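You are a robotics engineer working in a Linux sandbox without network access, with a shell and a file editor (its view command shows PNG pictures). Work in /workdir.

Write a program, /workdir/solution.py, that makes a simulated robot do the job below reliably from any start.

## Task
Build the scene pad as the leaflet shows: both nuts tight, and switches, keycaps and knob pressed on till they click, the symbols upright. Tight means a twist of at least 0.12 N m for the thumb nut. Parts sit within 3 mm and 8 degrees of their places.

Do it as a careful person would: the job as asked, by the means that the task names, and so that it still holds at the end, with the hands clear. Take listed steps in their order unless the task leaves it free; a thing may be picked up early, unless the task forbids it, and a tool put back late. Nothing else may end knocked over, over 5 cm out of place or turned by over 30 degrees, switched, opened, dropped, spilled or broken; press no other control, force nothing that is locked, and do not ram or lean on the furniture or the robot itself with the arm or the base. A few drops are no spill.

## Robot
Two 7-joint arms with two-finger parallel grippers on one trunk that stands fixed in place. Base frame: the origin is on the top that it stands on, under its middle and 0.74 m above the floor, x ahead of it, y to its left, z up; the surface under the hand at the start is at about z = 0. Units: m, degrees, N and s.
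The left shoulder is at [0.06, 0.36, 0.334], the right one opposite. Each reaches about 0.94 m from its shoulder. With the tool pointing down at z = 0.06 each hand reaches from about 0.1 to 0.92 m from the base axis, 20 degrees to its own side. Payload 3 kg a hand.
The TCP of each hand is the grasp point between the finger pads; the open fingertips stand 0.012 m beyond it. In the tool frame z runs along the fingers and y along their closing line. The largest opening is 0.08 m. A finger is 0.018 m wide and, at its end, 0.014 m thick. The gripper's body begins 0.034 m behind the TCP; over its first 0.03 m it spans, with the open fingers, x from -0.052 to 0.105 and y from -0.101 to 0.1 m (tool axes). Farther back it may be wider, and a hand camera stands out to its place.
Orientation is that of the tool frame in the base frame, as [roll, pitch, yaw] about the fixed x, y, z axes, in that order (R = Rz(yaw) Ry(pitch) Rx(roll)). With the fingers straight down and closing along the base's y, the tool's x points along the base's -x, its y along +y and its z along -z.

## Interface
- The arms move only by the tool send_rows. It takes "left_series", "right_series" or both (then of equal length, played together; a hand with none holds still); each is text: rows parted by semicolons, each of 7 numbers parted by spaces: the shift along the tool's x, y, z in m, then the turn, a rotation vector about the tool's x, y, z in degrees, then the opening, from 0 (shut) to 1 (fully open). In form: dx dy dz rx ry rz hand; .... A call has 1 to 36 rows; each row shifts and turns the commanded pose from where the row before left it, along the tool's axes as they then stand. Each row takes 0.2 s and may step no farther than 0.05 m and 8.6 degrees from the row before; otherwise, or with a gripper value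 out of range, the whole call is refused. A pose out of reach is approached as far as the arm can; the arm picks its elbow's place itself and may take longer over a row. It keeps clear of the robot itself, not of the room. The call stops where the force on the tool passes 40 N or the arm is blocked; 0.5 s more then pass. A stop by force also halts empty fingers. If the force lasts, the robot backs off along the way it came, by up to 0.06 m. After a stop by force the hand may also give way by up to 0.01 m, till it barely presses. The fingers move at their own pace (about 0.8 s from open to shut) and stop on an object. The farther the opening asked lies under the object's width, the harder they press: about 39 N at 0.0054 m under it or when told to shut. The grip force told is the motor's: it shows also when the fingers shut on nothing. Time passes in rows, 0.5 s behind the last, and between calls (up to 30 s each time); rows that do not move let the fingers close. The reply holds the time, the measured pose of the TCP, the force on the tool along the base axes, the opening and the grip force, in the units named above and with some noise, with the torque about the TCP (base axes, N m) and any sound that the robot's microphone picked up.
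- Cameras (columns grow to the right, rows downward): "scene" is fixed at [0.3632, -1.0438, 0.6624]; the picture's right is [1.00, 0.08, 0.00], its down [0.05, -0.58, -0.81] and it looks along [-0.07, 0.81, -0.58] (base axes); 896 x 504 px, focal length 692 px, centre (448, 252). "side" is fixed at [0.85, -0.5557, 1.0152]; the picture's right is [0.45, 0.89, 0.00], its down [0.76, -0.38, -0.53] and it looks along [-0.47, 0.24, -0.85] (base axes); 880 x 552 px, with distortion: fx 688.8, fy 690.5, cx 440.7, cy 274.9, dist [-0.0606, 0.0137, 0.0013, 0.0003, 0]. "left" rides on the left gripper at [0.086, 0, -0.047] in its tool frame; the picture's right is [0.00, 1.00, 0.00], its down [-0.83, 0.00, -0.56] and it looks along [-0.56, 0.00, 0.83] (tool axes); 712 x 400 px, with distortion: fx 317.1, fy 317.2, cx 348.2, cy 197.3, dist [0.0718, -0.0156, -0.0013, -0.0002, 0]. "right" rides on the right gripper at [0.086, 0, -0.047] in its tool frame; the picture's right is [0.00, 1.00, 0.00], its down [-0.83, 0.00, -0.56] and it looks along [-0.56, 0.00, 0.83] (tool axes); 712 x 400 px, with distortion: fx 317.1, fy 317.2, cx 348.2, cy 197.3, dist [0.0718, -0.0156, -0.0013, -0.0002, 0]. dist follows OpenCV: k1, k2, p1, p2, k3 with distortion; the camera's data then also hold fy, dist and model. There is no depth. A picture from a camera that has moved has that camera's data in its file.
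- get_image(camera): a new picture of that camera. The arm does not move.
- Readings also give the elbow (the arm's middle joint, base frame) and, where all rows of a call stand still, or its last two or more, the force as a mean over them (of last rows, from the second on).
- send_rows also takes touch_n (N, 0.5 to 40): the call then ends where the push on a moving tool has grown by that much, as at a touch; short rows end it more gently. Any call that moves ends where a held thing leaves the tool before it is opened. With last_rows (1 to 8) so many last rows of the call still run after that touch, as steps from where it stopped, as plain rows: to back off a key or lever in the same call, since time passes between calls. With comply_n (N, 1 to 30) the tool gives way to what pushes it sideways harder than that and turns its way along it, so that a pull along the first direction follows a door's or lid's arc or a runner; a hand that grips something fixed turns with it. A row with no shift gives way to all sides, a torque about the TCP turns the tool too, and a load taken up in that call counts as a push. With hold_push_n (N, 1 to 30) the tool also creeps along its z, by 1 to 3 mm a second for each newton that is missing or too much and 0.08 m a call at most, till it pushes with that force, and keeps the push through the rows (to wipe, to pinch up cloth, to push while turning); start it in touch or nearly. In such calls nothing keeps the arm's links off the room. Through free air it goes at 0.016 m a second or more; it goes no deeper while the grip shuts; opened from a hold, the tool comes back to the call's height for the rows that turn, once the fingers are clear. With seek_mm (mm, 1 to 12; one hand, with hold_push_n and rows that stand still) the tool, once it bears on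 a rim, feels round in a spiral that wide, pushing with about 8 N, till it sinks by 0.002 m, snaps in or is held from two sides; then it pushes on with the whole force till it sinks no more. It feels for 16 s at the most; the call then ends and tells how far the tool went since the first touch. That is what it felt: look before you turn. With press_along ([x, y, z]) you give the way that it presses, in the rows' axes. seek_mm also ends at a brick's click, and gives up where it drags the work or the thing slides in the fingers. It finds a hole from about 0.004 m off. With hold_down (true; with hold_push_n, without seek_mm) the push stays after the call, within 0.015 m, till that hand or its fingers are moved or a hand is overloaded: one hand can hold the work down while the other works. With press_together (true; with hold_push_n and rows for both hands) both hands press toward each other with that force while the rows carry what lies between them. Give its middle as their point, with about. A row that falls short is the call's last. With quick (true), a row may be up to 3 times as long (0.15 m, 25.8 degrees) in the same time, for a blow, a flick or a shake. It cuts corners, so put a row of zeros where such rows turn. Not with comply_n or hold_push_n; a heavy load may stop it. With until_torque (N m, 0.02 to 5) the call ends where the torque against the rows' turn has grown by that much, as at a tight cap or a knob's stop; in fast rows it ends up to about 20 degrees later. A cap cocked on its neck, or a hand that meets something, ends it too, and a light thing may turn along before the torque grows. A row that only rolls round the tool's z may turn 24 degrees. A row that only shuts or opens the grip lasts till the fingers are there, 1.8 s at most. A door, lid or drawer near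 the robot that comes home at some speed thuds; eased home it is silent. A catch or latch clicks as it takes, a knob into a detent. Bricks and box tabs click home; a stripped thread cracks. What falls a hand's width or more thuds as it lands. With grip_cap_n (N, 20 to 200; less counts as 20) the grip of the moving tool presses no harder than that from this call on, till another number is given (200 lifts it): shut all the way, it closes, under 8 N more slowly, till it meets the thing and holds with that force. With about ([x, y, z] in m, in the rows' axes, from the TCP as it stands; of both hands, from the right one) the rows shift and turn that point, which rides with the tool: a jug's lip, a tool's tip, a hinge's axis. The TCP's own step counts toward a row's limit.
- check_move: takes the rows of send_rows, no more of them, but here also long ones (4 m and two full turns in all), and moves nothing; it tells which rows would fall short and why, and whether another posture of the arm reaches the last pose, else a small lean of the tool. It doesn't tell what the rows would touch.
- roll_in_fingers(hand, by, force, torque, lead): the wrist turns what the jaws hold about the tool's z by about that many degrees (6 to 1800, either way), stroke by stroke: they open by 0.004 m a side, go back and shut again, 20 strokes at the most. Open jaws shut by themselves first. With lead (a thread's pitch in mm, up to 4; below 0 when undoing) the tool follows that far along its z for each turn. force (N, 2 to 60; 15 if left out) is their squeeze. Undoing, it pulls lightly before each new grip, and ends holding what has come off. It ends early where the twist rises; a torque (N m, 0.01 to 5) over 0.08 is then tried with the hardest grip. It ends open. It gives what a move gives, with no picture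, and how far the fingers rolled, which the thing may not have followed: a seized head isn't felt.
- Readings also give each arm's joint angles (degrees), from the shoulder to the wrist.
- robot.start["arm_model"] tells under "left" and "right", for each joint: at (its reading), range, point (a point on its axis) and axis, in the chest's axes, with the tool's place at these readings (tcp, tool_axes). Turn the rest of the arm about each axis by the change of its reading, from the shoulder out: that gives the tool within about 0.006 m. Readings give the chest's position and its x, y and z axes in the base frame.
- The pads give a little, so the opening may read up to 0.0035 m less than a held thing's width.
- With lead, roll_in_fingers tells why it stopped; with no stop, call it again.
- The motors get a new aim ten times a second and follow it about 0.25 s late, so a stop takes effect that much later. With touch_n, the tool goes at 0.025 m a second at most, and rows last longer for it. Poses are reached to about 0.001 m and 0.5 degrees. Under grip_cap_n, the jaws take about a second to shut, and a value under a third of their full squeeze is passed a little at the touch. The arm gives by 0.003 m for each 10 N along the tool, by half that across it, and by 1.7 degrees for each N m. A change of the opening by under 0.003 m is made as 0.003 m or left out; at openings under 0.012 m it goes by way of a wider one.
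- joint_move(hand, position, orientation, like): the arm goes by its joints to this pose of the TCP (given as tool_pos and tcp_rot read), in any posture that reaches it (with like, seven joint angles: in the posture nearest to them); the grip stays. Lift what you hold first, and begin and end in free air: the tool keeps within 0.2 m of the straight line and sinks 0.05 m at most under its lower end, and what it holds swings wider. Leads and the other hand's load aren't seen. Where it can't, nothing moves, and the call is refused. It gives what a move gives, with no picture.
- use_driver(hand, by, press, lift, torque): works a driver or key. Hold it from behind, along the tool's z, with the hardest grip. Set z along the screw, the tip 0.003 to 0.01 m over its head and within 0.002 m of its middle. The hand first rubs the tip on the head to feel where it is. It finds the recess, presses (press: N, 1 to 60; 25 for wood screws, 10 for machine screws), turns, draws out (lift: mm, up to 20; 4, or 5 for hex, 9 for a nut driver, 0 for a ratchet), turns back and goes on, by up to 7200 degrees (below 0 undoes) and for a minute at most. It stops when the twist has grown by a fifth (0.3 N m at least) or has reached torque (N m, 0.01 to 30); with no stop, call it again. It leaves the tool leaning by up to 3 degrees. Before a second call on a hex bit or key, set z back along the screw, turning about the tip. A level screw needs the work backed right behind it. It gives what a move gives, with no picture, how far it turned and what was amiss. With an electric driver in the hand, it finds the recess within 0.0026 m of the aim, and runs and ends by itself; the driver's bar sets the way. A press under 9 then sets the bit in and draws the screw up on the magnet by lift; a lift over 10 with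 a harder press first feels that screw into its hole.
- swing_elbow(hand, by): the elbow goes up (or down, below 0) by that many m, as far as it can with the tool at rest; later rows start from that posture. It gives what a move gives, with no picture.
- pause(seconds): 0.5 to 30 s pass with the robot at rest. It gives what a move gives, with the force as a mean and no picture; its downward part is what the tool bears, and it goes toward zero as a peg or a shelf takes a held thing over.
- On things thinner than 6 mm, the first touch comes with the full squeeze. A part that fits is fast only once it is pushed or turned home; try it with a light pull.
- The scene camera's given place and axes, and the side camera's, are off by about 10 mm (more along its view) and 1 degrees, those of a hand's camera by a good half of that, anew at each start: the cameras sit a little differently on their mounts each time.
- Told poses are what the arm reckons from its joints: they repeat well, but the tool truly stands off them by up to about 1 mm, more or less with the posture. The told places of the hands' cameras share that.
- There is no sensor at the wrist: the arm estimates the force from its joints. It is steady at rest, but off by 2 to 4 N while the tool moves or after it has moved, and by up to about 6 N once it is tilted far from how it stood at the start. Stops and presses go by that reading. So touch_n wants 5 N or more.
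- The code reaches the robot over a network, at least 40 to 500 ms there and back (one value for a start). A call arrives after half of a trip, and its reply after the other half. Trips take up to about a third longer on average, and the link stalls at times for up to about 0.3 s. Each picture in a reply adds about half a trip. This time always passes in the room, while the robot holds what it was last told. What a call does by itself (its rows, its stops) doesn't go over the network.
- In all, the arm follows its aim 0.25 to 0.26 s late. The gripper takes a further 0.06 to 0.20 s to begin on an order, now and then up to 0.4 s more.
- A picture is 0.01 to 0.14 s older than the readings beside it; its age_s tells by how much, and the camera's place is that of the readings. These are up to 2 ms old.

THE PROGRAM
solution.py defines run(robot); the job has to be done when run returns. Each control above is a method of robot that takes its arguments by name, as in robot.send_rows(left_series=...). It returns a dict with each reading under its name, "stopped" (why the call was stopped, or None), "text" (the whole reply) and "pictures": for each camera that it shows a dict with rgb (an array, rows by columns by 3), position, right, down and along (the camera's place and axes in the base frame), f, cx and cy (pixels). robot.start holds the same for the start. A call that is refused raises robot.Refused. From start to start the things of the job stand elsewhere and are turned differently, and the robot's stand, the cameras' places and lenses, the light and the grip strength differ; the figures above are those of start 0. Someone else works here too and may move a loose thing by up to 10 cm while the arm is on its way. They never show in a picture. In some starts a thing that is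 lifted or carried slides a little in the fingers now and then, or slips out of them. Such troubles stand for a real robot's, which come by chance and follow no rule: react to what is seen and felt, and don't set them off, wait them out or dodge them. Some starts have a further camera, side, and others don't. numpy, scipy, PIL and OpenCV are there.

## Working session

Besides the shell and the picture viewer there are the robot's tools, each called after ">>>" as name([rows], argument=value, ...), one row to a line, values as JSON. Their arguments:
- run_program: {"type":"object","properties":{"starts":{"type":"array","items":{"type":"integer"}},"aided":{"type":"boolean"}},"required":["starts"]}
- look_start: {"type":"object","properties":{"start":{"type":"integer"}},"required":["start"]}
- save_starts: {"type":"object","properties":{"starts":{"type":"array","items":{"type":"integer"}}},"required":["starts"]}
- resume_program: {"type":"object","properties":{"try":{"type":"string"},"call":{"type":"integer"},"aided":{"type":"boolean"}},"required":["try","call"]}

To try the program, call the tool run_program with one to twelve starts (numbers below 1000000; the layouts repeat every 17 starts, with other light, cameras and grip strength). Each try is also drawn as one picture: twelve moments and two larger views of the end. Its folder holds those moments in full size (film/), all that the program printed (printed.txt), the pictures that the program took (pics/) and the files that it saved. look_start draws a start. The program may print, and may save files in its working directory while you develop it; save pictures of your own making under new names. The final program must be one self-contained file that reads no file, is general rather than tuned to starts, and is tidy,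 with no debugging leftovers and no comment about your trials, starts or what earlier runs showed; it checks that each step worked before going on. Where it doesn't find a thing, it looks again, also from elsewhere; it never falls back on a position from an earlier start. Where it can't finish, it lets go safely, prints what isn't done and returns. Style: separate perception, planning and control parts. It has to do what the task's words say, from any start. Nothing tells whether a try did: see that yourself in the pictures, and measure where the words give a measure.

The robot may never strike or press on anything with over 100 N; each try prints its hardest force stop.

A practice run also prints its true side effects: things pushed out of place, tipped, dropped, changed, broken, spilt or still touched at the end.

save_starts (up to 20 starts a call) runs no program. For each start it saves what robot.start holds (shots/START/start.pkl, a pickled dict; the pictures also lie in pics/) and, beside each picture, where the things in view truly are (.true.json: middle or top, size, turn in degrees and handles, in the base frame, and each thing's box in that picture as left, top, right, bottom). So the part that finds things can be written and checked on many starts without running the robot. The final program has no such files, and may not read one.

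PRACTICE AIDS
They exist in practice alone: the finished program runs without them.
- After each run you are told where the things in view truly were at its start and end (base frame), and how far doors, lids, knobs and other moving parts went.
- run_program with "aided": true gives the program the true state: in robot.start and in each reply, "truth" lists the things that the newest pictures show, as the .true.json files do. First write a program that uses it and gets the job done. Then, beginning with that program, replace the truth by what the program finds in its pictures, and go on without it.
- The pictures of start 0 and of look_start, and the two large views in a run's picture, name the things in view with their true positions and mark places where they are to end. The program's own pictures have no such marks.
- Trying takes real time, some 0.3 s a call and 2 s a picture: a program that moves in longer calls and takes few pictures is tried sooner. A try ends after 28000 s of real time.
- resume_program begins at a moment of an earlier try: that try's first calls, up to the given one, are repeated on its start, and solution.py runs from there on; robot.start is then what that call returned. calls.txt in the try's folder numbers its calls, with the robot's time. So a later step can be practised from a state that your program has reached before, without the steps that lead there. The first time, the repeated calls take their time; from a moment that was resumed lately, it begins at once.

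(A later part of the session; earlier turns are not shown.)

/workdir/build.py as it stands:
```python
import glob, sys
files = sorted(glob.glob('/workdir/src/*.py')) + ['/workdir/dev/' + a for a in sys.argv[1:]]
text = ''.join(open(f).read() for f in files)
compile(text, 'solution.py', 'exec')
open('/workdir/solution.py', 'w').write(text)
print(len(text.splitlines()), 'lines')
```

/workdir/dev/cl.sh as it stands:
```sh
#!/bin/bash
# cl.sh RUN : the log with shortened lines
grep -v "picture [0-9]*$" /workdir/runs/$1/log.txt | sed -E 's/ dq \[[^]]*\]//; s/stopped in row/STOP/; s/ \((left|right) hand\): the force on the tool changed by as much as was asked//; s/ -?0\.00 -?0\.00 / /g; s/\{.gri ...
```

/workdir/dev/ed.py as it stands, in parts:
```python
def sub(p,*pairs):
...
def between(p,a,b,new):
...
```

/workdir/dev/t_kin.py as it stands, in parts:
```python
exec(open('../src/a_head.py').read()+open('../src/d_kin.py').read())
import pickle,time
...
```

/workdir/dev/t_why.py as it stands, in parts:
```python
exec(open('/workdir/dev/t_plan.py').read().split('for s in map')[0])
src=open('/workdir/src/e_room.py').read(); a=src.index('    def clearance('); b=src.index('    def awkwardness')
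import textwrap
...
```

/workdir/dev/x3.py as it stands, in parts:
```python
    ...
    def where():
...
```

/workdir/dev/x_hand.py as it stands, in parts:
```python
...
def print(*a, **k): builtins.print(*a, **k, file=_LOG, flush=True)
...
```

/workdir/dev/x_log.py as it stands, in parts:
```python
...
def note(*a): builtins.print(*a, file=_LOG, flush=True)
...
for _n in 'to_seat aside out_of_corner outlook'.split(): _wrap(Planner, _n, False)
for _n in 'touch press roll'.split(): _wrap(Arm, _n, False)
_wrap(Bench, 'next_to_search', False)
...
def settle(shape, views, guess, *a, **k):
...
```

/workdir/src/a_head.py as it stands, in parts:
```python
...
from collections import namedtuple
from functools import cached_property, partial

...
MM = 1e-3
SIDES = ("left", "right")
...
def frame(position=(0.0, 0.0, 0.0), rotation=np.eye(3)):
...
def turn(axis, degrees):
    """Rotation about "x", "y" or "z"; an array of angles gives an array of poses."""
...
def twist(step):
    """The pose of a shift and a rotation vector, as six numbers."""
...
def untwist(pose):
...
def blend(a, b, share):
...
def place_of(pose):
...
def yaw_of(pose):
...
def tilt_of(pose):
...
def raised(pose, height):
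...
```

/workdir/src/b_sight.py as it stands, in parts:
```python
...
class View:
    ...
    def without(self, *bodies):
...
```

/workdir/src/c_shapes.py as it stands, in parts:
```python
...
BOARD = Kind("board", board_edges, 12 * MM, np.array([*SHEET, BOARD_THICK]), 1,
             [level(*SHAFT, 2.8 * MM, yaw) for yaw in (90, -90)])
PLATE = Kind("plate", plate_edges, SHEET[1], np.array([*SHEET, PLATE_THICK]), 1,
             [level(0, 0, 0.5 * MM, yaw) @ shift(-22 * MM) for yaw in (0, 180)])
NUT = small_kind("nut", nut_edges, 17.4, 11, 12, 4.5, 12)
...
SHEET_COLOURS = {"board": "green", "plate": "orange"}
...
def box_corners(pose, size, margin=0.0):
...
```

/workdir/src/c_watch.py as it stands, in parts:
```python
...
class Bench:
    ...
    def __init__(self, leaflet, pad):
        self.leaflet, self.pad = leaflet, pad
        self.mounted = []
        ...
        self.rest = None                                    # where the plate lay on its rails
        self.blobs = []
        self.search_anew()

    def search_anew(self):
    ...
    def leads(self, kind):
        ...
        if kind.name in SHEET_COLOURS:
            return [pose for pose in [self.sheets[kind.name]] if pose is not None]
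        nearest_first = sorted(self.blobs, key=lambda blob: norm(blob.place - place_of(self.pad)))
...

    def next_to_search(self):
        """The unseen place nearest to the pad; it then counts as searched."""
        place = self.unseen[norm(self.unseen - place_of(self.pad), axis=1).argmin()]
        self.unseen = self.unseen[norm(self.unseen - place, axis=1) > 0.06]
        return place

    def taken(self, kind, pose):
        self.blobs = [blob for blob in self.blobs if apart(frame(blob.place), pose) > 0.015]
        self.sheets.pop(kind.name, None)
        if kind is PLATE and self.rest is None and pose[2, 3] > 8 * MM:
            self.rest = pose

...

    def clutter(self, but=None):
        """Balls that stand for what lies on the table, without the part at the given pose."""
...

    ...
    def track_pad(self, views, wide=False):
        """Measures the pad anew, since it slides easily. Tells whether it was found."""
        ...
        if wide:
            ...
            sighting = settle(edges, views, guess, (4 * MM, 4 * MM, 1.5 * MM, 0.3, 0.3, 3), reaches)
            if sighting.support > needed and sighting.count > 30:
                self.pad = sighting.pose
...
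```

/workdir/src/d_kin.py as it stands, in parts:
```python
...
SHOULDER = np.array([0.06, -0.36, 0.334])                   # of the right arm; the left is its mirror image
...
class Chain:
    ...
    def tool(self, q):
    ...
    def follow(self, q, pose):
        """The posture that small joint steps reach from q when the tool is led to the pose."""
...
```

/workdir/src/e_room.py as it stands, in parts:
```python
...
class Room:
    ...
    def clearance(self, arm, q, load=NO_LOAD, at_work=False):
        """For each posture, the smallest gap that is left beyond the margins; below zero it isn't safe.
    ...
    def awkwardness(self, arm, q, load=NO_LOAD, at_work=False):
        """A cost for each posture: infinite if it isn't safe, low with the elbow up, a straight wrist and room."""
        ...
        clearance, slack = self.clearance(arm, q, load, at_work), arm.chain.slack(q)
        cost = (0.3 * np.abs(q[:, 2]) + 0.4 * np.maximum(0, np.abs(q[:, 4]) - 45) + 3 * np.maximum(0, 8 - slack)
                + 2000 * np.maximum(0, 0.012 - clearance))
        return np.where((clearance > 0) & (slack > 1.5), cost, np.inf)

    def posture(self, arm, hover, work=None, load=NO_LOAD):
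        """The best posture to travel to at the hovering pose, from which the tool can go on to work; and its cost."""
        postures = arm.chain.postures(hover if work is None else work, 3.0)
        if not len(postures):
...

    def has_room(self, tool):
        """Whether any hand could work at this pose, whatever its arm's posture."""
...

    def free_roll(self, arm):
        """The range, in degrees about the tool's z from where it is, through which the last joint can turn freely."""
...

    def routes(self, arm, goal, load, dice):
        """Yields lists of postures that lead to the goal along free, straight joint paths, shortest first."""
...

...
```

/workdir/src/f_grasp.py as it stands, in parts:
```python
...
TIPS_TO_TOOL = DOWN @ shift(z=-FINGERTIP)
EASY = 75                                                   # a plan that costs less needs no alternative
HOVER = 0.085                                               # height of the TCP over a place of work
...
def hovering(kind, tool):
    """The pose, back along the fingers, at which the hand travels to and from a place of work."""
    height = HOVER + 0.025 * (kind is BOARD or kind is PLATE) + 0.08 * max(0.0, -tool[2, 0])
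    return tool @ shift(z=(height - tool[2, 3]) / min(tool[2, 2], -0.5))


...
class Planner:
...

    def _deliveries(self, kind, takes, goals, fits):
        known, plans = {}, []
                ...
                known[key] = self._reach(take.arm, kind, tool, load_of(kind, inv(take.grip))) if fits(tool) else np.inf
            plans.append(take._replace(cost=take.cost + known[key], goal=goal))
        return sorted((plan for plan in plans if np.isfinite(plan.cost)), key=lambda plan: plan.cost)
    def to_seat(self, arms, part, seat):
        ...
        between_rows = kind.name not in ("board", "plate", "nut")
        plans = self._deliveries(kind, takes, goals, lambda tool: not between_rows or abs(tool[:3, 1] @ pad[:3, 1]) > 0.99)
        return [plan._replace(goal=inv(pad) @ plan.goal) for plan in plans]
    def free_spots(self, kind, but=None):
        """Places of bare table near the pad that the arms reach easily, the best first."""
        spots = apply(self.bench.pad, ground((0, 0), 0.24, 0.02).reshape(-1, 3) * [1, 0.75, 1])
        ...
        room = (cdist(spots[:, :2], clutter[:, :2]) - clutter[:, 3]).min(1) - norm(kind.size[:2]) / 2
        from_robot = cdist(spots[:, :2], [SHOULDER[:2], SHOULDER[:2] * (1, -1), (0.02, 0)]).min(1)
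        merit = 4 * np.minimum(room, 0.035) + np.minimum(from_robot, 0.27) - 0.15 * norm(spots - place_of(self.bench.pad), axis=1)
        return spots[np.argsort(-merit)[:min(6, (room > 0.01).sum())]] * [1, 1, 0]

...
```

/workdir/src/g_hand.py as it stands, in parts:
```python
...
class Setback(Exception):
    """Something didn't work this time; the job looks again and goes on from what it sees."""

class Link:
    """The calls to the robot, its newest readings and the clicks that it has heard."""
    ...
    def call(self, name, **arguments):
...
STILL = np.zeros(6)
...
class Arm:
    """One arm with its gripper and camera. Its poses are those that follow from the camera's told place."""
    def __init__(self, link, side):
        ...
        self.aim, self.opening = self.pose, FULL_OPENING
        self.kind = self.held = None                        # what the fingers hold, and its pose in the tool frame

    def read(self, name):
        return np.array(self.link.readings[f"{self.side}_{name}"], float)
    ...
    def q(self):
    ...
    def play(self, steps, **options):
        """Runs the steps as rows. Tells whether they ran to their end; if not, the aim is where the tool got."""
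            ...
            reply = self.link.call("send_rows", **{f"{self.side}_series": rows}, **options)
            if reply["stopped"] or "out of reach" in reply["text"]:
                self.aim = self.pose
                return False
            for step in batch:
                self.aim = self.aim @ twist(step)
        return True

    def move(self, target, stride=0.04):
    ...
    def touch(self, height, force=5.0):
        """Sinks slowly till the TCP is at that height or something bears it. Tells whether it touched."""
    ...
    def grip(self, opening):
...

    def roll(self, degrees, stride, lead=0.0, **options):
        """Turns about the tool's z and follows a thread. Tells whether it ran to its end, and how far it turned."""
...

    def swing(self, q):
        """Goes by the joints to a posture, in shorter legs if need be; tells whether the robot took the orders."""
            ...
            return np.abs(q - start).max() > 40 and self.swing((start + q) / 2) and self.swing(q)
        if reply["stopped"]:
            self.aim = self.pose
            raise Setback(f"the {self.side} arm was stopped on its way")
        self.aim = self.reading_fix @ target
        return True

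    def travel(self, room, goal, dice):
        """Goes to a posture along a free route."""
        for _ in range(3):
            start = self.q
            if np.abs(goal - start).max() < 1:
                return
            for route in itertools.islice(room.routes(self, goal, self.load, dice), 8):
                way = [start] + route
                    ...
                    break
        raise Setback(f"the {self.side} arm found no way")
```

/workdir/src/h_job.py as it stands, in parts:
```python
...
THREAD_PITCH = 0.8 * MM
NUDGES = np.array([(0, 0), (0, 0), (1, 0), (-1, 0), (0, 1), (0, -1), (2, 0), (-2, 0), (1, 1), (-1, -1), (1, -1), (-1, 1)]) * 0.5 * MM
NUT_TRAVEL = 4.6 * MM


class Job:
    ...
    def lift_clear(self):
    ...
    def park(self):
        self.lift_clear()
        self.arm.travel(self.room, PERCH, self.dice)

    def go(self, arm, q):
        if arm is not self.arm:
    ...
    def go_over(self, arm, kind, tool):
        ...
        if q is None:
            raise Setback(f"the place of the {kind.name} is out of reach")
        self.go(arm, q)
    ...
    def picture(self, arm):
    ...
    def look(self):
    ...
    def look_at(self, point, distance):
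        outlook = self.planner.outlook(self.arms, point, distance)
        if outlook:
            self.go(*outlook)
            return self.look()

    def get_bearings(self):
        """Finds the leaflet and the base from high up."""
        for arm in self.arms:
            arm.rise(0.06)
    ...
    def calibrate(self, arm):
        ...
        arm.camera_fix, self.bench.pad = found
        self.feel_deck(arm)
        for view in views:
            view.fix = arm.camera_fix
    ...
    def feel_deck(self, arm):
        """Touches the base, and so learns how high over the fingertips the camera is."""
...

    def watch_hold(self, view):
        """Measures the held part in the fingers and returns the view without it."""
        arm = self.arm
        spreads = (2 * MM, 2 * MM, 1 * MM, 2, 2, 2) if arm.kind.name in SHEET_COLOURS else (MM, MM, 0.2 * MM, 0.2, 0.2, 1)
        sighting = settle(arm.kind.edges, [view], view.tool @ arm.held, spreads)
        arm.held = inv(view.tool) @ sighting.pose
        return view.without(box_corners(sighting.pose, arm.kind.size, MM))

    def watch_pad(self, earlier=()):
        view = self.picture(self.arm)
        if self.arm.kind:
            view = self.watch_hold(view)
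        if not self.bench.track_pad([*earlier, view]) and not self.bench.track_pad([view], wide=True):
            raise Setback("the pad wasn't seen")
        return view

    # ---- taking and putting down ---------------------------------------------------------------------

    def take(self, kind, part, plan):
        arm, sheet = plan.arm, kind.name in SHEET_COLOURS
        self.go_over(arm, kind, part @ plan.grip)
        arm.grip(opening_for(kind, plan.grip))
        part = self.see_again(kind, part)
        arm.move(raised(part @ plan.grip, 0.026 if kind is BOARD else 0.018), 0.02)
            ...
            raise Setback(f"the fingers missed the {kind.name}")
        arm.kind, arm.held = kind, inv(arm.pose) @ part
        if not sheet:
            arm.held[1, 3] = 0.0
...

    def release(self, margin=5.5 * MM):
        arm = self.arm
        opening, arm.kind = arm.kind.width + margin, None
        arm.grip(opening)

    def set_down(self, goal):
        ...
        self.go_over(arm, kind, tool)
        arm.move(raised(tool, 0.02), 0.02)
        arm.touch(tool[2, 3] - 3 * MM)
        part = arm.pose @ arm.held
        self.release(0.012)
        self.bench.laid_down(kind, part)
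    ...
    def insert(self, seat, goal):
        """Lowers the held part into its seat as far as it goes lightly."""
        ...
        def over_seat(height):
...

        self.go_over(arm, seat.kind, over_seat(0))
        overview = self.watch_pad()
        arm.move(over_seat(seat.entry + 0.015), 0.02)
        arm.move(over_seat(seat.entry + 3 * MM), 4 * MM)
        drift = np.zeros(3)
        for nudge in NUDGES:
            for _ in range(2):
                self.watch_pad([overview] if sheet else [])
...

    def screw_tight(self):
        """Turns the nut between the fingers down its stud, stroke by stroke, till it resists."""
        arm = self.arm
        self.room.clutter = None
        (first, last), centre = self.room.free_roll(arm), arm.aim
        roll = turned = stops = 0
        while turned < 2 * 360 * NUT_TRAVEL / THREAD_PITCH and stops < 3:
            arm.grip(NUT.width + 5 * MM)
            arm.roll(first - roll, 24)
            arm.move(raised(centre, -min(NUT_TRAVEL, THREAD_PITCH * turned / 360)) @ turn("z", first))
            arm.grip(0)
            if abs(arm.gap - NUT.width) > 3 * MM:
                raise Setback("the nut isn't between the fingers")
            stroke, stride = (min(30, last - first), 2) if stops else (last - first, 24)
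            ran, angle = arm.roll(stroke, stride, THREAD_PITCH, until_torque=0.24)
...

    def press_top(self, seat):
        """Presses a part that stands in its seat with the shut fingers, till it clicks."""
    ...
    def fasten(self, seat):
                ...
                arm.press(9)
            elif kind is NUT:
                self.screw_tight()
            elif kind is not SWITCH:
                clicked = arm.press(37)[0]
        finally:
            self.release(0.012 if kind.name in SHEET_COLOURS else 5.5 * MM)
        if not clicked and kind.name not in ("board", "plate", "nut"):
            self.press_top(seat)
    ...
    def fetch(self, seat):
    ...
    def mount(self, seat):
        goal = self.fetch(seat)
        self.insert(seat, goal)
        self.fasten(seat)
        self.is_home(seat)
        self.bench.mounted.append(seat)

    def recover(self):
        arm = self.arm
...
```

```bash
cd /workdir; python - <<'E'
import re
L=[l for l in open('runs/029_start4/log.txt') if l.startswith('   #') and 'Mz' in l]
for i,l in enumerate(L):
    if 'until_torque' in l:
        mz=lambda s: float(re.search(r'Mz (\S+)',s).group(1))
        print(l.split()[0],l.split()[2],l.split()[3],'before %.2f end %.2f open %.2f  d %.2f'%(mz(L[i-1]),mz(l),mz(L[i+1]),mz(l)-mz(L[i+1])),'STOP' if 'stopped' in l else '')
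E
```

```text
#188 l 8 before -0.09 end -0.21 open -0.14  d -0.07 
#193 l 8 before -0.12 end -0.29 open -0.28  d -0.01 
#198 l 8 before -0.05 end -0.12 open -0.11  d -0.01 
#203 l 8 before 0.06 end -0.22 open -0.21  d -0.01 
#208 l 8 before -0.05 end -0.05 open -0.05  d 0.00 
#213 l 8 before -0.06 end -0.13 open 0.02  d -0.15 
#218 l 8 before -0.04 end 0.04 open 0.00  d 0.04 
#223 l 8 before -0.05 end -0.16 open -0.16  d 0.00 
#228 l 8 before -0.16 end 0.03 open 0.02  d 0.01 STOP
#233 l 15 before -0.04 end -0.11 open -0.10  d -0.01 
#238 l 8 before 0.02 end -0.24 open -0.17  d -0.07 
#243 l 8 before -0.15 end -0.18 open -0.18  d 0.00 
#248 l 8 before -0.16 end -0.14 open -0.09  d -0.05 STOP
#253 l 15 before -0.05 end -0.10 open -0.16  d 0.06 
#258 l 8 before -0.12 end -0.22 open -0.22  d 0.00 STOP
#263 l 15 before -0.13 end -0.14 open -0.15  d 0.01 STOP
#268 l 15 before 0.01 end -0.02 open -0.10  d 0.08 
#273 l 8 before 0.08 end 0.23 open 0.14  d 0.09 
#278 l 8 before -0.15 end -0.11 open -0.17  d 0.06 STOP
#283 l 15 before -0.33 end -0.18 open -0.14  d -0.04 STOP
#288 l 15 before -0.14 end -0.08 open -0.03  d -0.05 STOP
#325 r 8 before -0.03 end 0.00 open 0.02  d -0.02 
#330 r 8 before -0.16 end -0.07 open -0.08  d 0.01 
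#335 r 8 before -0.17 end -0.08 open -0.01  d -0.07 
#340 r 8 before -0.05 end 0.04 open 0.10  d -0.06 
#345 r 8 before -0.10 end -0.11 open -0.08  d -0.03 
#350 r 8 before -0.04 end -0.10 open -0.04  d -0.06 
#355 r 8 before 0.01 end -0.05 open -0.05  d 0.00 
#360 r 8 before -0.16 end -0.17 open -0.11  d -0.06 
#365 r 8 before -0.04 end -0.18 open -0.09  d -0.09 
#370 r 8 before 0.01 end -0.15 open -0.06  d -0.09 
#375 r 8 before 0.05 end -0.13 open -0.17  d 0.04 
#380 r 8 before -0.13 end -0.03 open -0.01  d -0.02 STOP
```

```bash
cd /workdir; cat > dev/y4.py <<'E'

def _run(robot):
    link = Link(robot) if 'arm_model' in robot.start else None
    if link is None:
        robot.start['arm_model'] = {s: {'range': [[-164, 164], [-99, 99], [-164, 164], [6, 174], [-164, 164], [-33, 179], [-209, 119]]} for s in SIDES}
        link = Link(robot)
    arm = Arm(link, 'left')
    def tell():
        r = link.call('get_image', camera='left')
        note('      truth', [(t['name'], t['centre'], t['yaw']) for t in r['truth'] if t['name'] in ('thumb nut', 'switch plate') and t['centre'][2] > 0.016])
    tell()
    arm.grip(0.023); arm.roll(-120, 24)
    for k in range(9):
        r = link.call('roll_in_fingers', hand='left', by=600, lead=0.8, torque=0.2, force=40)
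        note({k: v for k, v in r.items() if not k.startswith(('left', 'right', 'chest', 'text', 'truth', 'pictures'))})
        tell()
E
python build.py show.py x_log.py y4.py
```

```text
1934 lines
```

>>> resume_program(try="runs/029_start4", call=183, aided=true)

```text
start 4: the program ran to its end; ended at 629 s after 21 calls; force stops 0; side effects: none; picture: runs/030_start4/film.png
truly, at the start (base frame, m): scene pad board middle [0.292, 0.008, 0.022], turned -99.0 degrees; switch plate middle [0.382, -0.007, 0.015], turned -99.0 degrees; thumb nut middle [0.193, -0.426, 0.006], turned -6.0 degrees; thumb nut middle [0.431, -0.505, 0.006], turned 161.0 degrees; key switch middle [0.347, -0.313, 0.008], turned 127.0 degrees; key switch middle [0.32, -0.452, 0.008], turned 169.0 degrees; key switch middle [0.366, -0.275, 0.008], turned -6.0 degrees; key switch middle [0.292, -0.412, 0.008], turned 111.0 degrees; key switch middle [0.427, -0.449, 0.008], turned -61.0 degrees; key switch middle [0.122, -0.575, 0.008], turned -152.0 degrees; record keycap middle [0.239, -0.386, 0.005], turned -61.0 degrees; play keycap middle [0.377, -0.475, 0.005], turned -75.0 degrees; pause keycap middle [0.395, -0.167, 0.005], turned -96.0 degrees; stop keycap middle [0.369, -0.382, 0.005], turned -124.0 degrees; plus keycap middle [0.157, -0.202, 0.005], turned -101.0 degrees; minus keycap middle [0.293, -0.53, 0.005], turned 35.0 degrees
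truly, at the end (base frame, m): scene pad board middle [0.274, -0.245, 0.024], turned -90.0 degrees; switch plate middle [0.274, -0.245, 0.018], turned -89.0 degrees; thumb nut middle [0.286, -0.174, 0.026], turned 51.0 degrees; thumb nut middle [0.431, -0.505, 0.006], turned 161.0 degrees; key switch middle [0.347, -0.313, 0.008], turned 127.0 degrees; key switch middle [0.32, -0.452, 0.008], turned 169.0 degrees; key switch middle [0.366, -0.275, 0.008], turned -6.0 degrees; key switch middle [0.292, -0.412, 0.008], turned 111.0 degrees; key switch middle [0.427, -0.449, 0.008], turned -61.0 degrees; key switch middle [0.122, -0.575, 0.008], turned -152.0 degrees; record keycap middle [0.239, -0.386, 0.005], turned -61.0 degrees; play keycap middle [0.377, -0.475, 0.005], turned -75.0 degrees; pause keycap middle [0.395, -0.167, 0.005], turned -96.0 degrees; stop keycap middle [0.369, -0.382, 0.005], turned -124.0 degrees; plus keycap middle [0.157, -0.202, 0.005], turned -101.0 degrees; minus keycap middle [0.293, -0.53, 0.005], turned 35.0 degrees
```

```bash
cd /workdir; dev/cl.sh 030_start4 330 | sed -E "s/\{'by': 600 'lead': 0.8 'torque': 0.2 'force': 40\}//"
```

```text
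 truth [('switch plate' [0.275 -0.25 0.018] -90.0) ('thumb nut' [0.287 -0.179 0.031] 71.0)]
 #2 303.8 l 1 rows grip [287.4 -179.0 42.7] [179.8 0.1 -60.3] q [61 34 6 118 -6 28 -169] F [-3.4 -0.3 2.3] Mz 0.07 gap 22.5 
 #3 305.4 l 5 rows [287.5 -179.4 43.0] [179.8 0.4 60.1] q [86 36 -18 118 21 29 -67] F [-2.5 2.0 1.4] Mz -0.11 gap 22.5 
< roll (True -120.3987) 0.0s
 #4 344.8 l roll_in_fingers  [286.1 -179.9 41.7] [-179.8 0.8 -0.7] q [43 37 24 117 -26 32 -96] F [-0.9 0.4 1.1] Mz 0.02 gap 26.5 fingers rolled: 600.0 / strokes: 5
{'stopped': None 'time_s': 344.8 'fingers rolled': 600.0 'strokes': 5}
 truth [('switch plate' [0.275 -0.25 0.018] -90.0) ('thumb nut' [0.286 -0.179 0.03] -167.0)]
 #6 384.7 l roll_in_fingers  [285.7 -178.1 40.1] [179.8 0.2 -61.1] q [25 45 41 115 -48 39 -143] F [-3.9 0.0 2.3] Mz -0.14 gap 26.5 fingers rolled: 600.0 / strokes: 5
{'stopped': None 'time_s': 384.7 'fingers rolled': 600.0 'strokes': 5}
 truth [('switch plate' [0.274 -0.249 0.018] -89.0) ('thumb nut' [0.285 -0.178 0.028] -46.0)]
 #8 432.7 l roll_in_fingers  [285.0 -176.3 40.0] [-178.9 0.2 58.3] q [41 38 25 117 -28 32 -36] F [-1.2 1.4 1.7] Mz -0.19 gap 26.5 fingers rolled: 600.0 / strokes: 5
{'stopped': None 'time_s': 432.7 'fingers rolled': 600.0 'strokes': 5}
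 truth [('switch plate' [0.274 -0.247 0.018] -89.0) ('thumb nut' [0.285 -0.176 0.027] 74.0)]
 #10 467.8 l roll_in_fingers  [285.6 -174.8 38.8] [-179.1 0.3 47.2] q [38 39 28 117 -31 32 -45] F [-1.3 0.0 -0.2] Mz -0.08 gap 26.5 fingers rolled: 355.0 / strokes: 5 / stopped: the twist at the wrist rose to the torque asked for
{'stopped': 'the twist at the wrist rose to the torque asked for' 'time_s': 467.8 'fingers rolled': 355.0 'strokes': 5}
 truth [('switch plate' [0.274 -0.246 0.018] -89.0) ('thumb nut' [0.285 -0.175 0.026] 62.0)]
 #12 479.3 l roll_in_fingers  [285.2 -175.0 38.7] [-179.4 0.4 40.4] q [37 39 29 117 -33 32 -51] F [-2.1 -0.9 -1.3] Mz -0.13 gap 26.6 fingers rolled: 2.0 / strokes: 2 / stopped: the twist at the wrist rose to the torque asked for
{'stopped': 'the twist at the wrist rose to the torque asked for' 'time_s': 479.3 'fingers rolled': 2.0 'strokes': 2}
 truth [('switch plate' [0.274 -0.246 0.018] -89.0) ('thumb nut' [0.285 -0.175 0.026] 60.0)]
 #14 518.2 l roll_in_fingers  [285.7 -174.8 39.1] [-179.7 0.4 -24.4] q [27 44 39 116 -46 38 -108] F [-1.7 -0.1 -0.9] Mz -0.09 gap 26.5 fingers rolled: 238.0 / strokes: 6 / stopped: the twist at the wrist rose to the torque asked for
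{'stopped': 'the twist at the wrist rose to the torque asked for' 'time_s': 518.2 'fingers rolled': 238.0 'strokes': 6}
 truth [('switch plate' [0.274 -0.246 0.018] -89.0) ('thumb nut' [0.285 -0.175 0.026] 56.0)]
 #16 587.9 l roll_in_fingers  [286.1 -174.3 41.3] [-179.6 -0.4 29.3] q [35 39 31 117 -36 34 -59] F [-2.4 -0.7 -1.0] Mz 0.02 gap 27.5 fingers rolled: 529.0 / strokes: 9 / stopped: the twist at the wrist rose to the torque asked for
{'stopped': 'the twist at the wrist rose to the torque asked for' 'time_s': 587.9 'fingers rolled': 529.0 'strokes': 9}
 truth [('switch plate' [0.274 -0.245 0.018] -89.0) ('thumb nut' [0.285 -0.174 0.026] 53.0)]
 #18 601.2 l roll_in_fingers  [286.4 -174.3 41.1] [-179.7 -0.1 2.5] q [31 41 35 117 -42 35 -83] F [-2.4 -1.5 -0.7] Mz -0.11 gap 26.5 fingers rolled: 23.0 / strokes: 2 / stopped: the twist at the wrist rose to the torque asked for
{'stopped': 'the twist at the wrist rose to the torque asked for' 'time_s': 601.2 'fingers rolled': 23.0 'strokes': 2}
 truth [('switch plate' [0.274 -0.245 0.018] -89.0) ('thumb nut' [0.285 -0.174 0.026] 52.0)]
 #20 628.9 l roll_in_fingers  [286.4 -174.3 41.0] [180.0 0.2 58.7] q [40 37 26 118 -30 31 -34] F [-0.5 1.9 0.3] Mz -0.11 gap 26.5 fingers rolled: 176.0 / strokes: 4 / stopped: the twist at the wrist rose to the torque asked for
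{'stopped': 'the twist at the wrist rose to the torque asked for' 'time_s': 628.9 'fingers rolled': 176.0 'strokes': 4}
 truth [('switch plate' [0.274 -0.245 0.018] -89.0) ('thumb nut' [0.286 -0.174 0.026] 51.0)]
```

```bash
cd /workdir; cat > tmp/e.py <<'E'
exec(open('/workdir/dev/ed.py').read())
# ---- room
sub('e_room.py','''3 * np.maximum(0, 8 - slack)
                + 2000 * np.maximum(0, 0.012 - clearance))''','''np.maximum(0, q[:, 3] - 160)
                + 3 * np.maximum(0, 8 - slack) + 2000 * np.maximum(0, 0.012 - clearance))''')
between('e_room.py','        postures = arm.chain.postures(hover if work is None','    def has_room','''        above, below = arm.chain.postures(hover), arm.chain.postures(hover if work is None else work)
        if not len(above) or not len(below):
            return None, np.inf
        costs = self.awkwardness(arm, above, load)
        if work is not None:
            leaps = cdist(above, below, "chebyshev")
            onward = self.awkwardness(arm, below, load, True) + np.where(leaps < 60, np.maximum(0, leaps - 25), np.inf)
            costs = np.maximum(costs, onward.min(1))
        costs += 0.04 * np.abs(above - arm.q).sum(1)
        return (above[costs.argmin()], costs.min()) if np.isfinite(costs.min()) else (None, np.inf)

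''')
between('e_room.py','    def free_roll','    def routes','''    def straight_way(self, arm, goal, load):
        """Tool poses that lead gently along a straight line to the goal posture; None if the arm can't follow it."""
        tools = arm.chain.tool(np.linspace(arm.q, goal, 30))
        start, end = tools[[0, -1]]
        yaw = np.diff(np.unwrap([yaw_of(tool) for tool in tools], period=360)).sum()
        lean = [frame(rotation=pose[:3, :3]) for pose in (start, turn("z", -yaw) @ end)]
        count = int(max(norm(place_of(end) - place_of(start)) / 0.024, (abs(yaw) + norm(untwist(inv(lean[0]) @ lean[1]))) / 8))
        poses = [frame(place_of(start) + share * (place_of(end) - place_of(start))) @ turn("z", share * yaw) @ blend(*lean, share)
                 for share in np.linspace(0, 1, count + 2)]
        postures = [arm.q]
        for pose in poses[1:]:
            postures.append(arm.chain.follow(postures[-1], pose))
            if postures[-1] is None:
                return None
        self.clutter = None
        if (self.clearance(arm, np.array(postures[1:]), load, True) > 0).all() and np.abs(postures[-1] - goal).max() < 70:
            return poses

''')
# ---- planner
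sub('f_grasp.py','''HOVER + 0.025 * (kind is BOARD or kind is PLATE) +''','''HOVER + 0.01 * (kind is BOARD or kind is PLATE) +''',
'''    def _deliveries(self, kind, takes, goals, fits):''','''    def _deliveries(self, kind, takes, goals, fits, weight=1):''',
'''take.cost + known[key]''','''take.cost + weight * known[key]''',
'''abs(tool[:3, 1] @ pad[:3, 1]) > 0.99)''','''abs(tool[:3, 1] @ pad[:3, 1]) > 0.99, 2)''',
'''        from_robot = cdist(spots[:, :2], [SHOULDER[:2], SHOULDER[:2] * (1, -1), (0.02, 0)]).min(1)
        merit = 4 * np.minimum(room, 0.035) + np.minimum(from_robot, 0.27) - 0.15 * norm(spots - place_of(self.bench.pad), axis=1)
''','''        reaches = cdist(spots[:, :2], [SHOULDER[:2], SHOULDER[:2] * (1, -1)])
        strain = np.abs(reaches - np.clip(reaches, 0.36, 0.66)).sum(1) + np.maximum(0, 0.25 - norm(spots, axis=1))
        merit = 4 * np.minimum(room, 0.035) - strain - 0.15 * norm(spots - place_of(self.bench.pad), axis=1)
''','''that the arms reach easily''','''that both arms reach easily''',
'''EASY = 75 ''','''EASY = 90 ''')
# ---- bench
sub('c_watch.py','''            return [pose for pose in [self.sheets[kind.name]] if pose is not None]''','''            return [pose for pose in [self.sheets.get(kind.name)] if pose is not None]''',
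'''sighting.count > 30''','''sighting.count > 24''',
'''    def clutter(self''','''    def dropped(self, kind, place):
        """A part fell near this place: the search starts there."""
        if kind.name in SHEET_COLOURS:
            self.sheets[kind.name] = None
        self.search_anew()
        self.suspect = place * [1, 1, 0]

    def clutter(self''',
'''        self.blobs = []
''','''        self.blobs = []
        self.suspect = None                                 # where something went missing
''',
'''        """The unseen place nearest to the pad; it then counts as searched."""
        place = self.unseen[norm(self.unseen - place_of(self.pad), axis=1).argmin()]
''','''        """The unseen place nearest to the suspect one, or else to the pad; it then counts as searched."""
        middle = place_of(self.pad) if self.suspect is None else self.suspect
        place = self.unseen[norm(self.unseen - middle, axis=1).argmin()]
''',
'''        self.sheets.pop(kind.name, None)
''','''        self.sheets.pop(kind.name, None)
        self.suspect = None
''')
# ---- hand
sub('g_hand.py','''class Link:''','''class Dropped(Setback):
    """A part slipped out of the fingers."""


class Link:''',
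'''            if reply["stopped"] or "out of reach" in reply["text"]:
                self.aim = self.pose
                return False
            for step in batch:
                self.aim = self.aim @ twist(step)
        return True
''','''            ran = not reply["stopped"] and "out of reach" not in reply["text"]
            self.aim = reduce(np.matmul, map(twist, batch), self.aim) if ran else self.pose
            self.check_hold()
            if not ran:
                return False
        return True

    def check_hold(self):
        """Notices when the fingers close further on what they hold, and raises if they shut on nothing."""
        if self.kind and self.gap < self.held_gap - 1.5 * MM:
            self.link.call("pause", seconds=0.6)
            self.held_gap = self.gap
            if self.gap < 1.5 * MM:
                kind, self.kind = self.kind, None
                raise Dropped(f"the {kind.name} slipped out of the fingers")
''',
'''pose in the tool frame
''','''pose in the tool frame
        self.held_gap = 0.0
''',
'''        self.aim = self.reading_fix @ target
        return True
''','''        self.aim = self.reading_fix @ target
        self.check_hold()
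        return True
''',
'''        if reply["stopped"]:
            self.aim = self.pose
            raise''','''        if reply["stopped"]:
            self.aim = self.pose
            self.check_hold()
            raise''',
'''        """Goes to a posture along a free route."""
        for _ in range(3):
            start = self.q
            if np.abs(goal - start).max() < 1:
                return
''','''        """Goes to a posture along a free route; a part is carried low and gently where that can be done."""
        way = room.straight_way(self, goal, self.load) if self.kind else None
        if way and self.play([untwist(inv(a) @ b) for a, b in zip(way, way[1:])] + [STILL]):
            if np.abs(goal - self.q).max() < 25 or self.swing(goal):
                return
        for _ in range(3):
            start = self.q
            if np.abs(goal - start).max() < 1:
                return
''')
between('g_hand.py','    def roll(self','    def swing','''    def screw(self, degrees, pitch, torque):
        """Turns what is between the fingers, stroke by stroke. Tells why it stopped early, if it did."""
        reply = self.link.call("roll_in_fingers", hand=self.side, by=degrees, lead=pitch / MM, torque=torque, force=40)
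        self.aim, self.opening = self.pose, self.gap
        return reply["stopped"] or ""

''')
sub('a_head.py','import cached_property, partial','import cached_property, partial, reduce')
# ---- job
between('h_job.py','    def screw_tight','    def press_top','''    def screw_tight(self):
        """Turns the nut between the fingers down its stud till it has resisted twice, and then a little more."""
        stops = 0
        for _ in range(9):
            reason = self.arm.screw(600, THREAD_PITCH, 0.2)
            if reason and "twist" not in reason:
                raise Setback(f"the nut can't be turned: {reason}")
            stops += bool(reason)
            if stops == 2:
                self.arm.screw(90, THREAD_PITCH, 0.3)
                return
        raise Setback("the nut didn't get tight")

''')
between('h_job.py','    def watch_hold','    # ---- taking','''    def watch_hold(self, view):
        """Measures the held part in the fingers, where it may have slid down, and returns the view without it."""
        arm, held = self.arm, view.tool @ self.arm.held
        sheet = arm.kind.name in SHEET_COLOURS
        sighting = settle(arm.kind.edges, [view], held, (2 * MM, 2 * MM, MM, 2, 2, 2) if sheet else (MM, MM, 0.2 * MM, 0.2, 0.2, 1))
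        if sighting.support < 0.55:
            spreads = (2 * MM, 2 * MM, 2 * MM, 4, 4, 4) if sheet else (0.4 * MM, 0.4 * MM, MM, 2, 2, 2)
            slid = [settle(arm.kind.edges, [view], raised(held, -depth * MM), spreads) for depth in range(0, 14, 2)]
            sighting = max([sighting] + slid, key=lambda sighting: sighting.support)
        if sighting.support < 0.35:
            raise Setback(f"the {arm.kind.name} doesn't sit well in the fingers")
        arm.held = inv(view.tool) @ sighting.pose
        return view.without(box_corners(sighting.pose, arm.kind.size, MM))

    def watch_pad(self, earlier=()):
        view = self.picture(self.arm)
        if self.arm.kind:
            view = self.watch_hold(view)
        if not self.bench.track_pad([*earlier, view]) and not self.bench.track_pad([view], wide=True):
            raise Setback("the pad wasn't seen")
        return view

''')
sub('h_job.py','''NUT_TRAVEL = 4.6 * MM
''','',
'''        arm.kind, arm.held = kind, inv(arm.pose) @ part
''','''        arm.kind, arm.held, arm.held_gap = kind, inv(arm.pose) @ part, arm.gap
''',
'''        self.lift_clear()
        self.watch_hold(self.picture(arm))
''','''        self.lift_clear()
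        if tilt_of(arm.pose) < 8:
            self.watch_hold(self.picture(arm))
''',
'''        self.go_over(arm, seat.kind, over_seat(0))
        overview = self.watch_pad()
        arm.move(over_seat(seat.entry + 0.015), 0.02)
''','''        self.go_over(arm, seat.kind, over_seat(0))
        if sheet:                                           # step aside, since the sheet hides the pad
            arm.move(frame(-0.06 * self.bench.pad[:3, 1] * np.sign(self.bench.pad[:3, 1] @ arm.aim[:3, 0] + 0.5)) @ arm.aim, 0.02)
        overview = self.watch_pad()
        arm.move(hovering(seat.kind, over_seat(0)), 0.02)
        arm.move(over_seat(seat.entry + 0.015), 0.02)
''',
'''            elif kind is NUT:
                self.screw_tight()
''','''            elif kind is NUT:
                arm.kind = None
                self.screw_tight()
''',
'''            self.release(0.012 if kind.name in SHEET_COLOURS else 5.5 * MM)
''','''            self.release(kind, 0.012 if kind.name in SHEET_COLOURS else 5.5 * MM)
''',
'''    def release(self, margin=5.5 * MM):
        arm = self.arm
        opening, arm.kind = arm.kind.width + margin, None
        arm.grip(opening)
''','''    def release(self, kind, margin):
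        self.arm.kind = None
        self.arm.grip(kind.width + margin)
''','self.release(0.012)','self.release(kind, 0.012)',
'''        arm.move(raised(tool, 0.02), 0.02)
        arm.touch(tool[2, 3] - 3 * MM)
''','''        arm.move(raised(tool, 0.025), 0.02)
        arm.touch(tool[2, 3] - 3 * MM)
''',
'''        arm = self.arm
        if arm.kind and arm.gap < arm.kind.width - 5 * MM:
            arm.kind = None
        if arm.kind:
''','''        if self.arm.kind:
''',
'''        if outlook:
            self.go(*outlook)
            return self.look()
''','''        try:
            if outlook:
                self.go(*outlook)
                return self.look()
        except NoWay:
            return None
''',
'''        self.feel_deck(arm)
''','''        with suppress(NoWay):
            self.feel_deck(arm)
''',
'''raise Setback(f"the place of the {kind.name} is out of reach")''','''raise NoWay(f"the place of the {kind.name} is out of reach")''',
'''        goal = self.fetch(seat)
        self.insert(seat, goal)
''','''        try:
            goal = self.fetch(seat)
            self.insert(seat, goal)
        except Dropped:
            self.bench.dropped(seat.kind, place_of(self.arm.pose))
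            raise
''')
sub('g_hand.py','''raise Setback(f"the {self.side} arm found no way")''','''raise NoWay(f"the {self.side} arm found no way")''',
'''class Dropped(''','''class NoWay(Setback):
    """An arm can't get to where it is wanted."""


class Dropped(''')
sub('a_head.py','from functools','from contextlib import suppress\nfrom functools')
E
python tmp/e.py; sed -i "s/'touch press roll'/'touch press screw'/" dev/x_log.py; python dev/t_plan.py 0 1 2 4 6 8 9 10 11 12 13 15 | cut -c1-420
```

```text
0 14 {'left': 8, 'right': 0} switch(258,-416) 240->64 l t15 k0 o0; switch(395,-420) 170->56 r t-0 k0 o0; record(217,-465) 256->69 r t28 k0 o0; play(550,-365) 159->46 r t-0 k0 o0; pause(492,-407) 147->46 r t-0 k0 o0; plus(347,-402) 238->32 l t-12 k-0 o0 4s
1 13 {'left': 0, 'right': 11} minus(198,303) -->91 r t-19 k22 o0; knob(63,52) -->95 r t40 k-45 o0 4s
2 14 {'left': 11, 'right': 0} record(153,-262) -->98 l t-19 k-22 o0; play(324,-429) 171->37 l t15 k-0 o0; plus(225,-484) 248->57 r t28 k-0 o0 4s
4 14 {'left': 4, 'right': 0} nut(193,-426) -->62 l t40 k30 o0; nut(431,-505) 176->41 r t-0 k-0 o0; switch(292,-412) 244->48 l t15 k0 o0; switch(320,-452) 241->55 r t15 k-0 o0; switch(427,-449) 182->44 r t-0 k-0 o0; switch(122,-575) 251->64 r t28 k-0 o0; record(239,-386) -->53 l t-12 k0 o0; play(377,-475) 192->52 r t-0 k0 o0; stop(369,-382) 217->83 r t-0 k0 o0; minus(293,-530) 251->61 r t15 k0 o0 7s
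6 14 {'left': 2, 'right': 0} nut(347,-540) 170->58 r t-0 k-30 o0; switch(203,-414) -->109 l t40 k-22 o0; switch(376,-432) 200->72 r t-0 k-0 o0; switch(306,-518) 234->48 r t15 k0 o0; switch(94,-468) -->NONE; switch(402,-535) 179->52 r t-0 k0 o0; switch(456,-507) 178->50 r t-0 k0 o0; record(240,-543) 242->62 r t15 k-0 o0; play(158,-588) 246->69 r t15 k0 o0; pause(331,-408) 244->33 l t15 k-0 o0; plus(186,-295) -->127 l 
8 14 {'left': 0, 'right': 10} switch(72,78) -->59 r t15 k0 o0; switch(117,13) -->64 l t15 k22 o0; play(-31,104) 155->94 r t28 k22 o0; pause(129,-65) -->44 l t-0 k0 o0 3s
9 12 {'left': 9, 'right': 1} switch(57,-205) -->65 l t-12 k22 o0; switch(131,-264) -->103 l t-25 k3 o26 2s
10 14 {'left': 8, 'right': 1} nut(27,-161) 97->74 l t-0 k15 o0; switch(48,73) -->81 r t-12 k0 o0; switch(400,72) -->61 l t-0 k-22 o0; switch(131,-271) -->123 l t-25 k-12 o27; pause(238,-371) -->59 l t-12 k-0 o0 3s
11 14 {'left': 8, 'right': 0} nut(258,-460) 240->51 r t28 k-15 o0; switch(373,-375) 194->74 r t-0 k-0 o0; switch(544,-282) 164->44 r t-0 k-0 o0; switch(458,-472) 165->45 r t-0 k-0 o0; record(409,-477) 169->48 r t-0 k0 o0; pause(491,-408) 153->45 r t-0 k-0 o0 4s
12 14 {'left': 9, 'right': 0} nut(259,-267) 91->25 l t-0 k30 o0; nut(204,-306) -->38 l t-12 k-0 o0; switch(65,52) -->116 r t-25 k3 o26; switch(38,-199) -->64 l t-12 k0 o0; play(321,-41) -->31 l t-0 k-0 o0 4s
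13 14 {'left': 5, 'right': 0} nut(229,-507) 235->61 r t28 k15 o0; switch(238,-378) -->89 l t15 k-22 o0; switch(295,-446) 241->66 r t15 k-0 o0; switch(185,-475) -->59 r t40 k0 o0; switch(319,-557) 203->72 r t-0 k-0 o0; switch(111,-593) 245->72 r t15 k0 o0; pause(208,-259) -->67 l t-0 k-22 o0; stop(435,-190) -->46 l t-0 k22 o0; plus(345,-445) 235->54 r t15 k0 o0 6s
15 14 {'left': 0, 'right': 11} nut(60,235) -->NONE; play(20,111) -->80 r t-12 k-0 o0; minus(97,7) -->97 l t-25 k0 o4 3s
```

```bash
cd /workdir; sed -i 's/frame(-0.06 \* self.bench.pad/frame(-0.08 * self.bench.pad/' src/h_job.py; python build.py show.py x_log.py
```

```text
1966 lines
```

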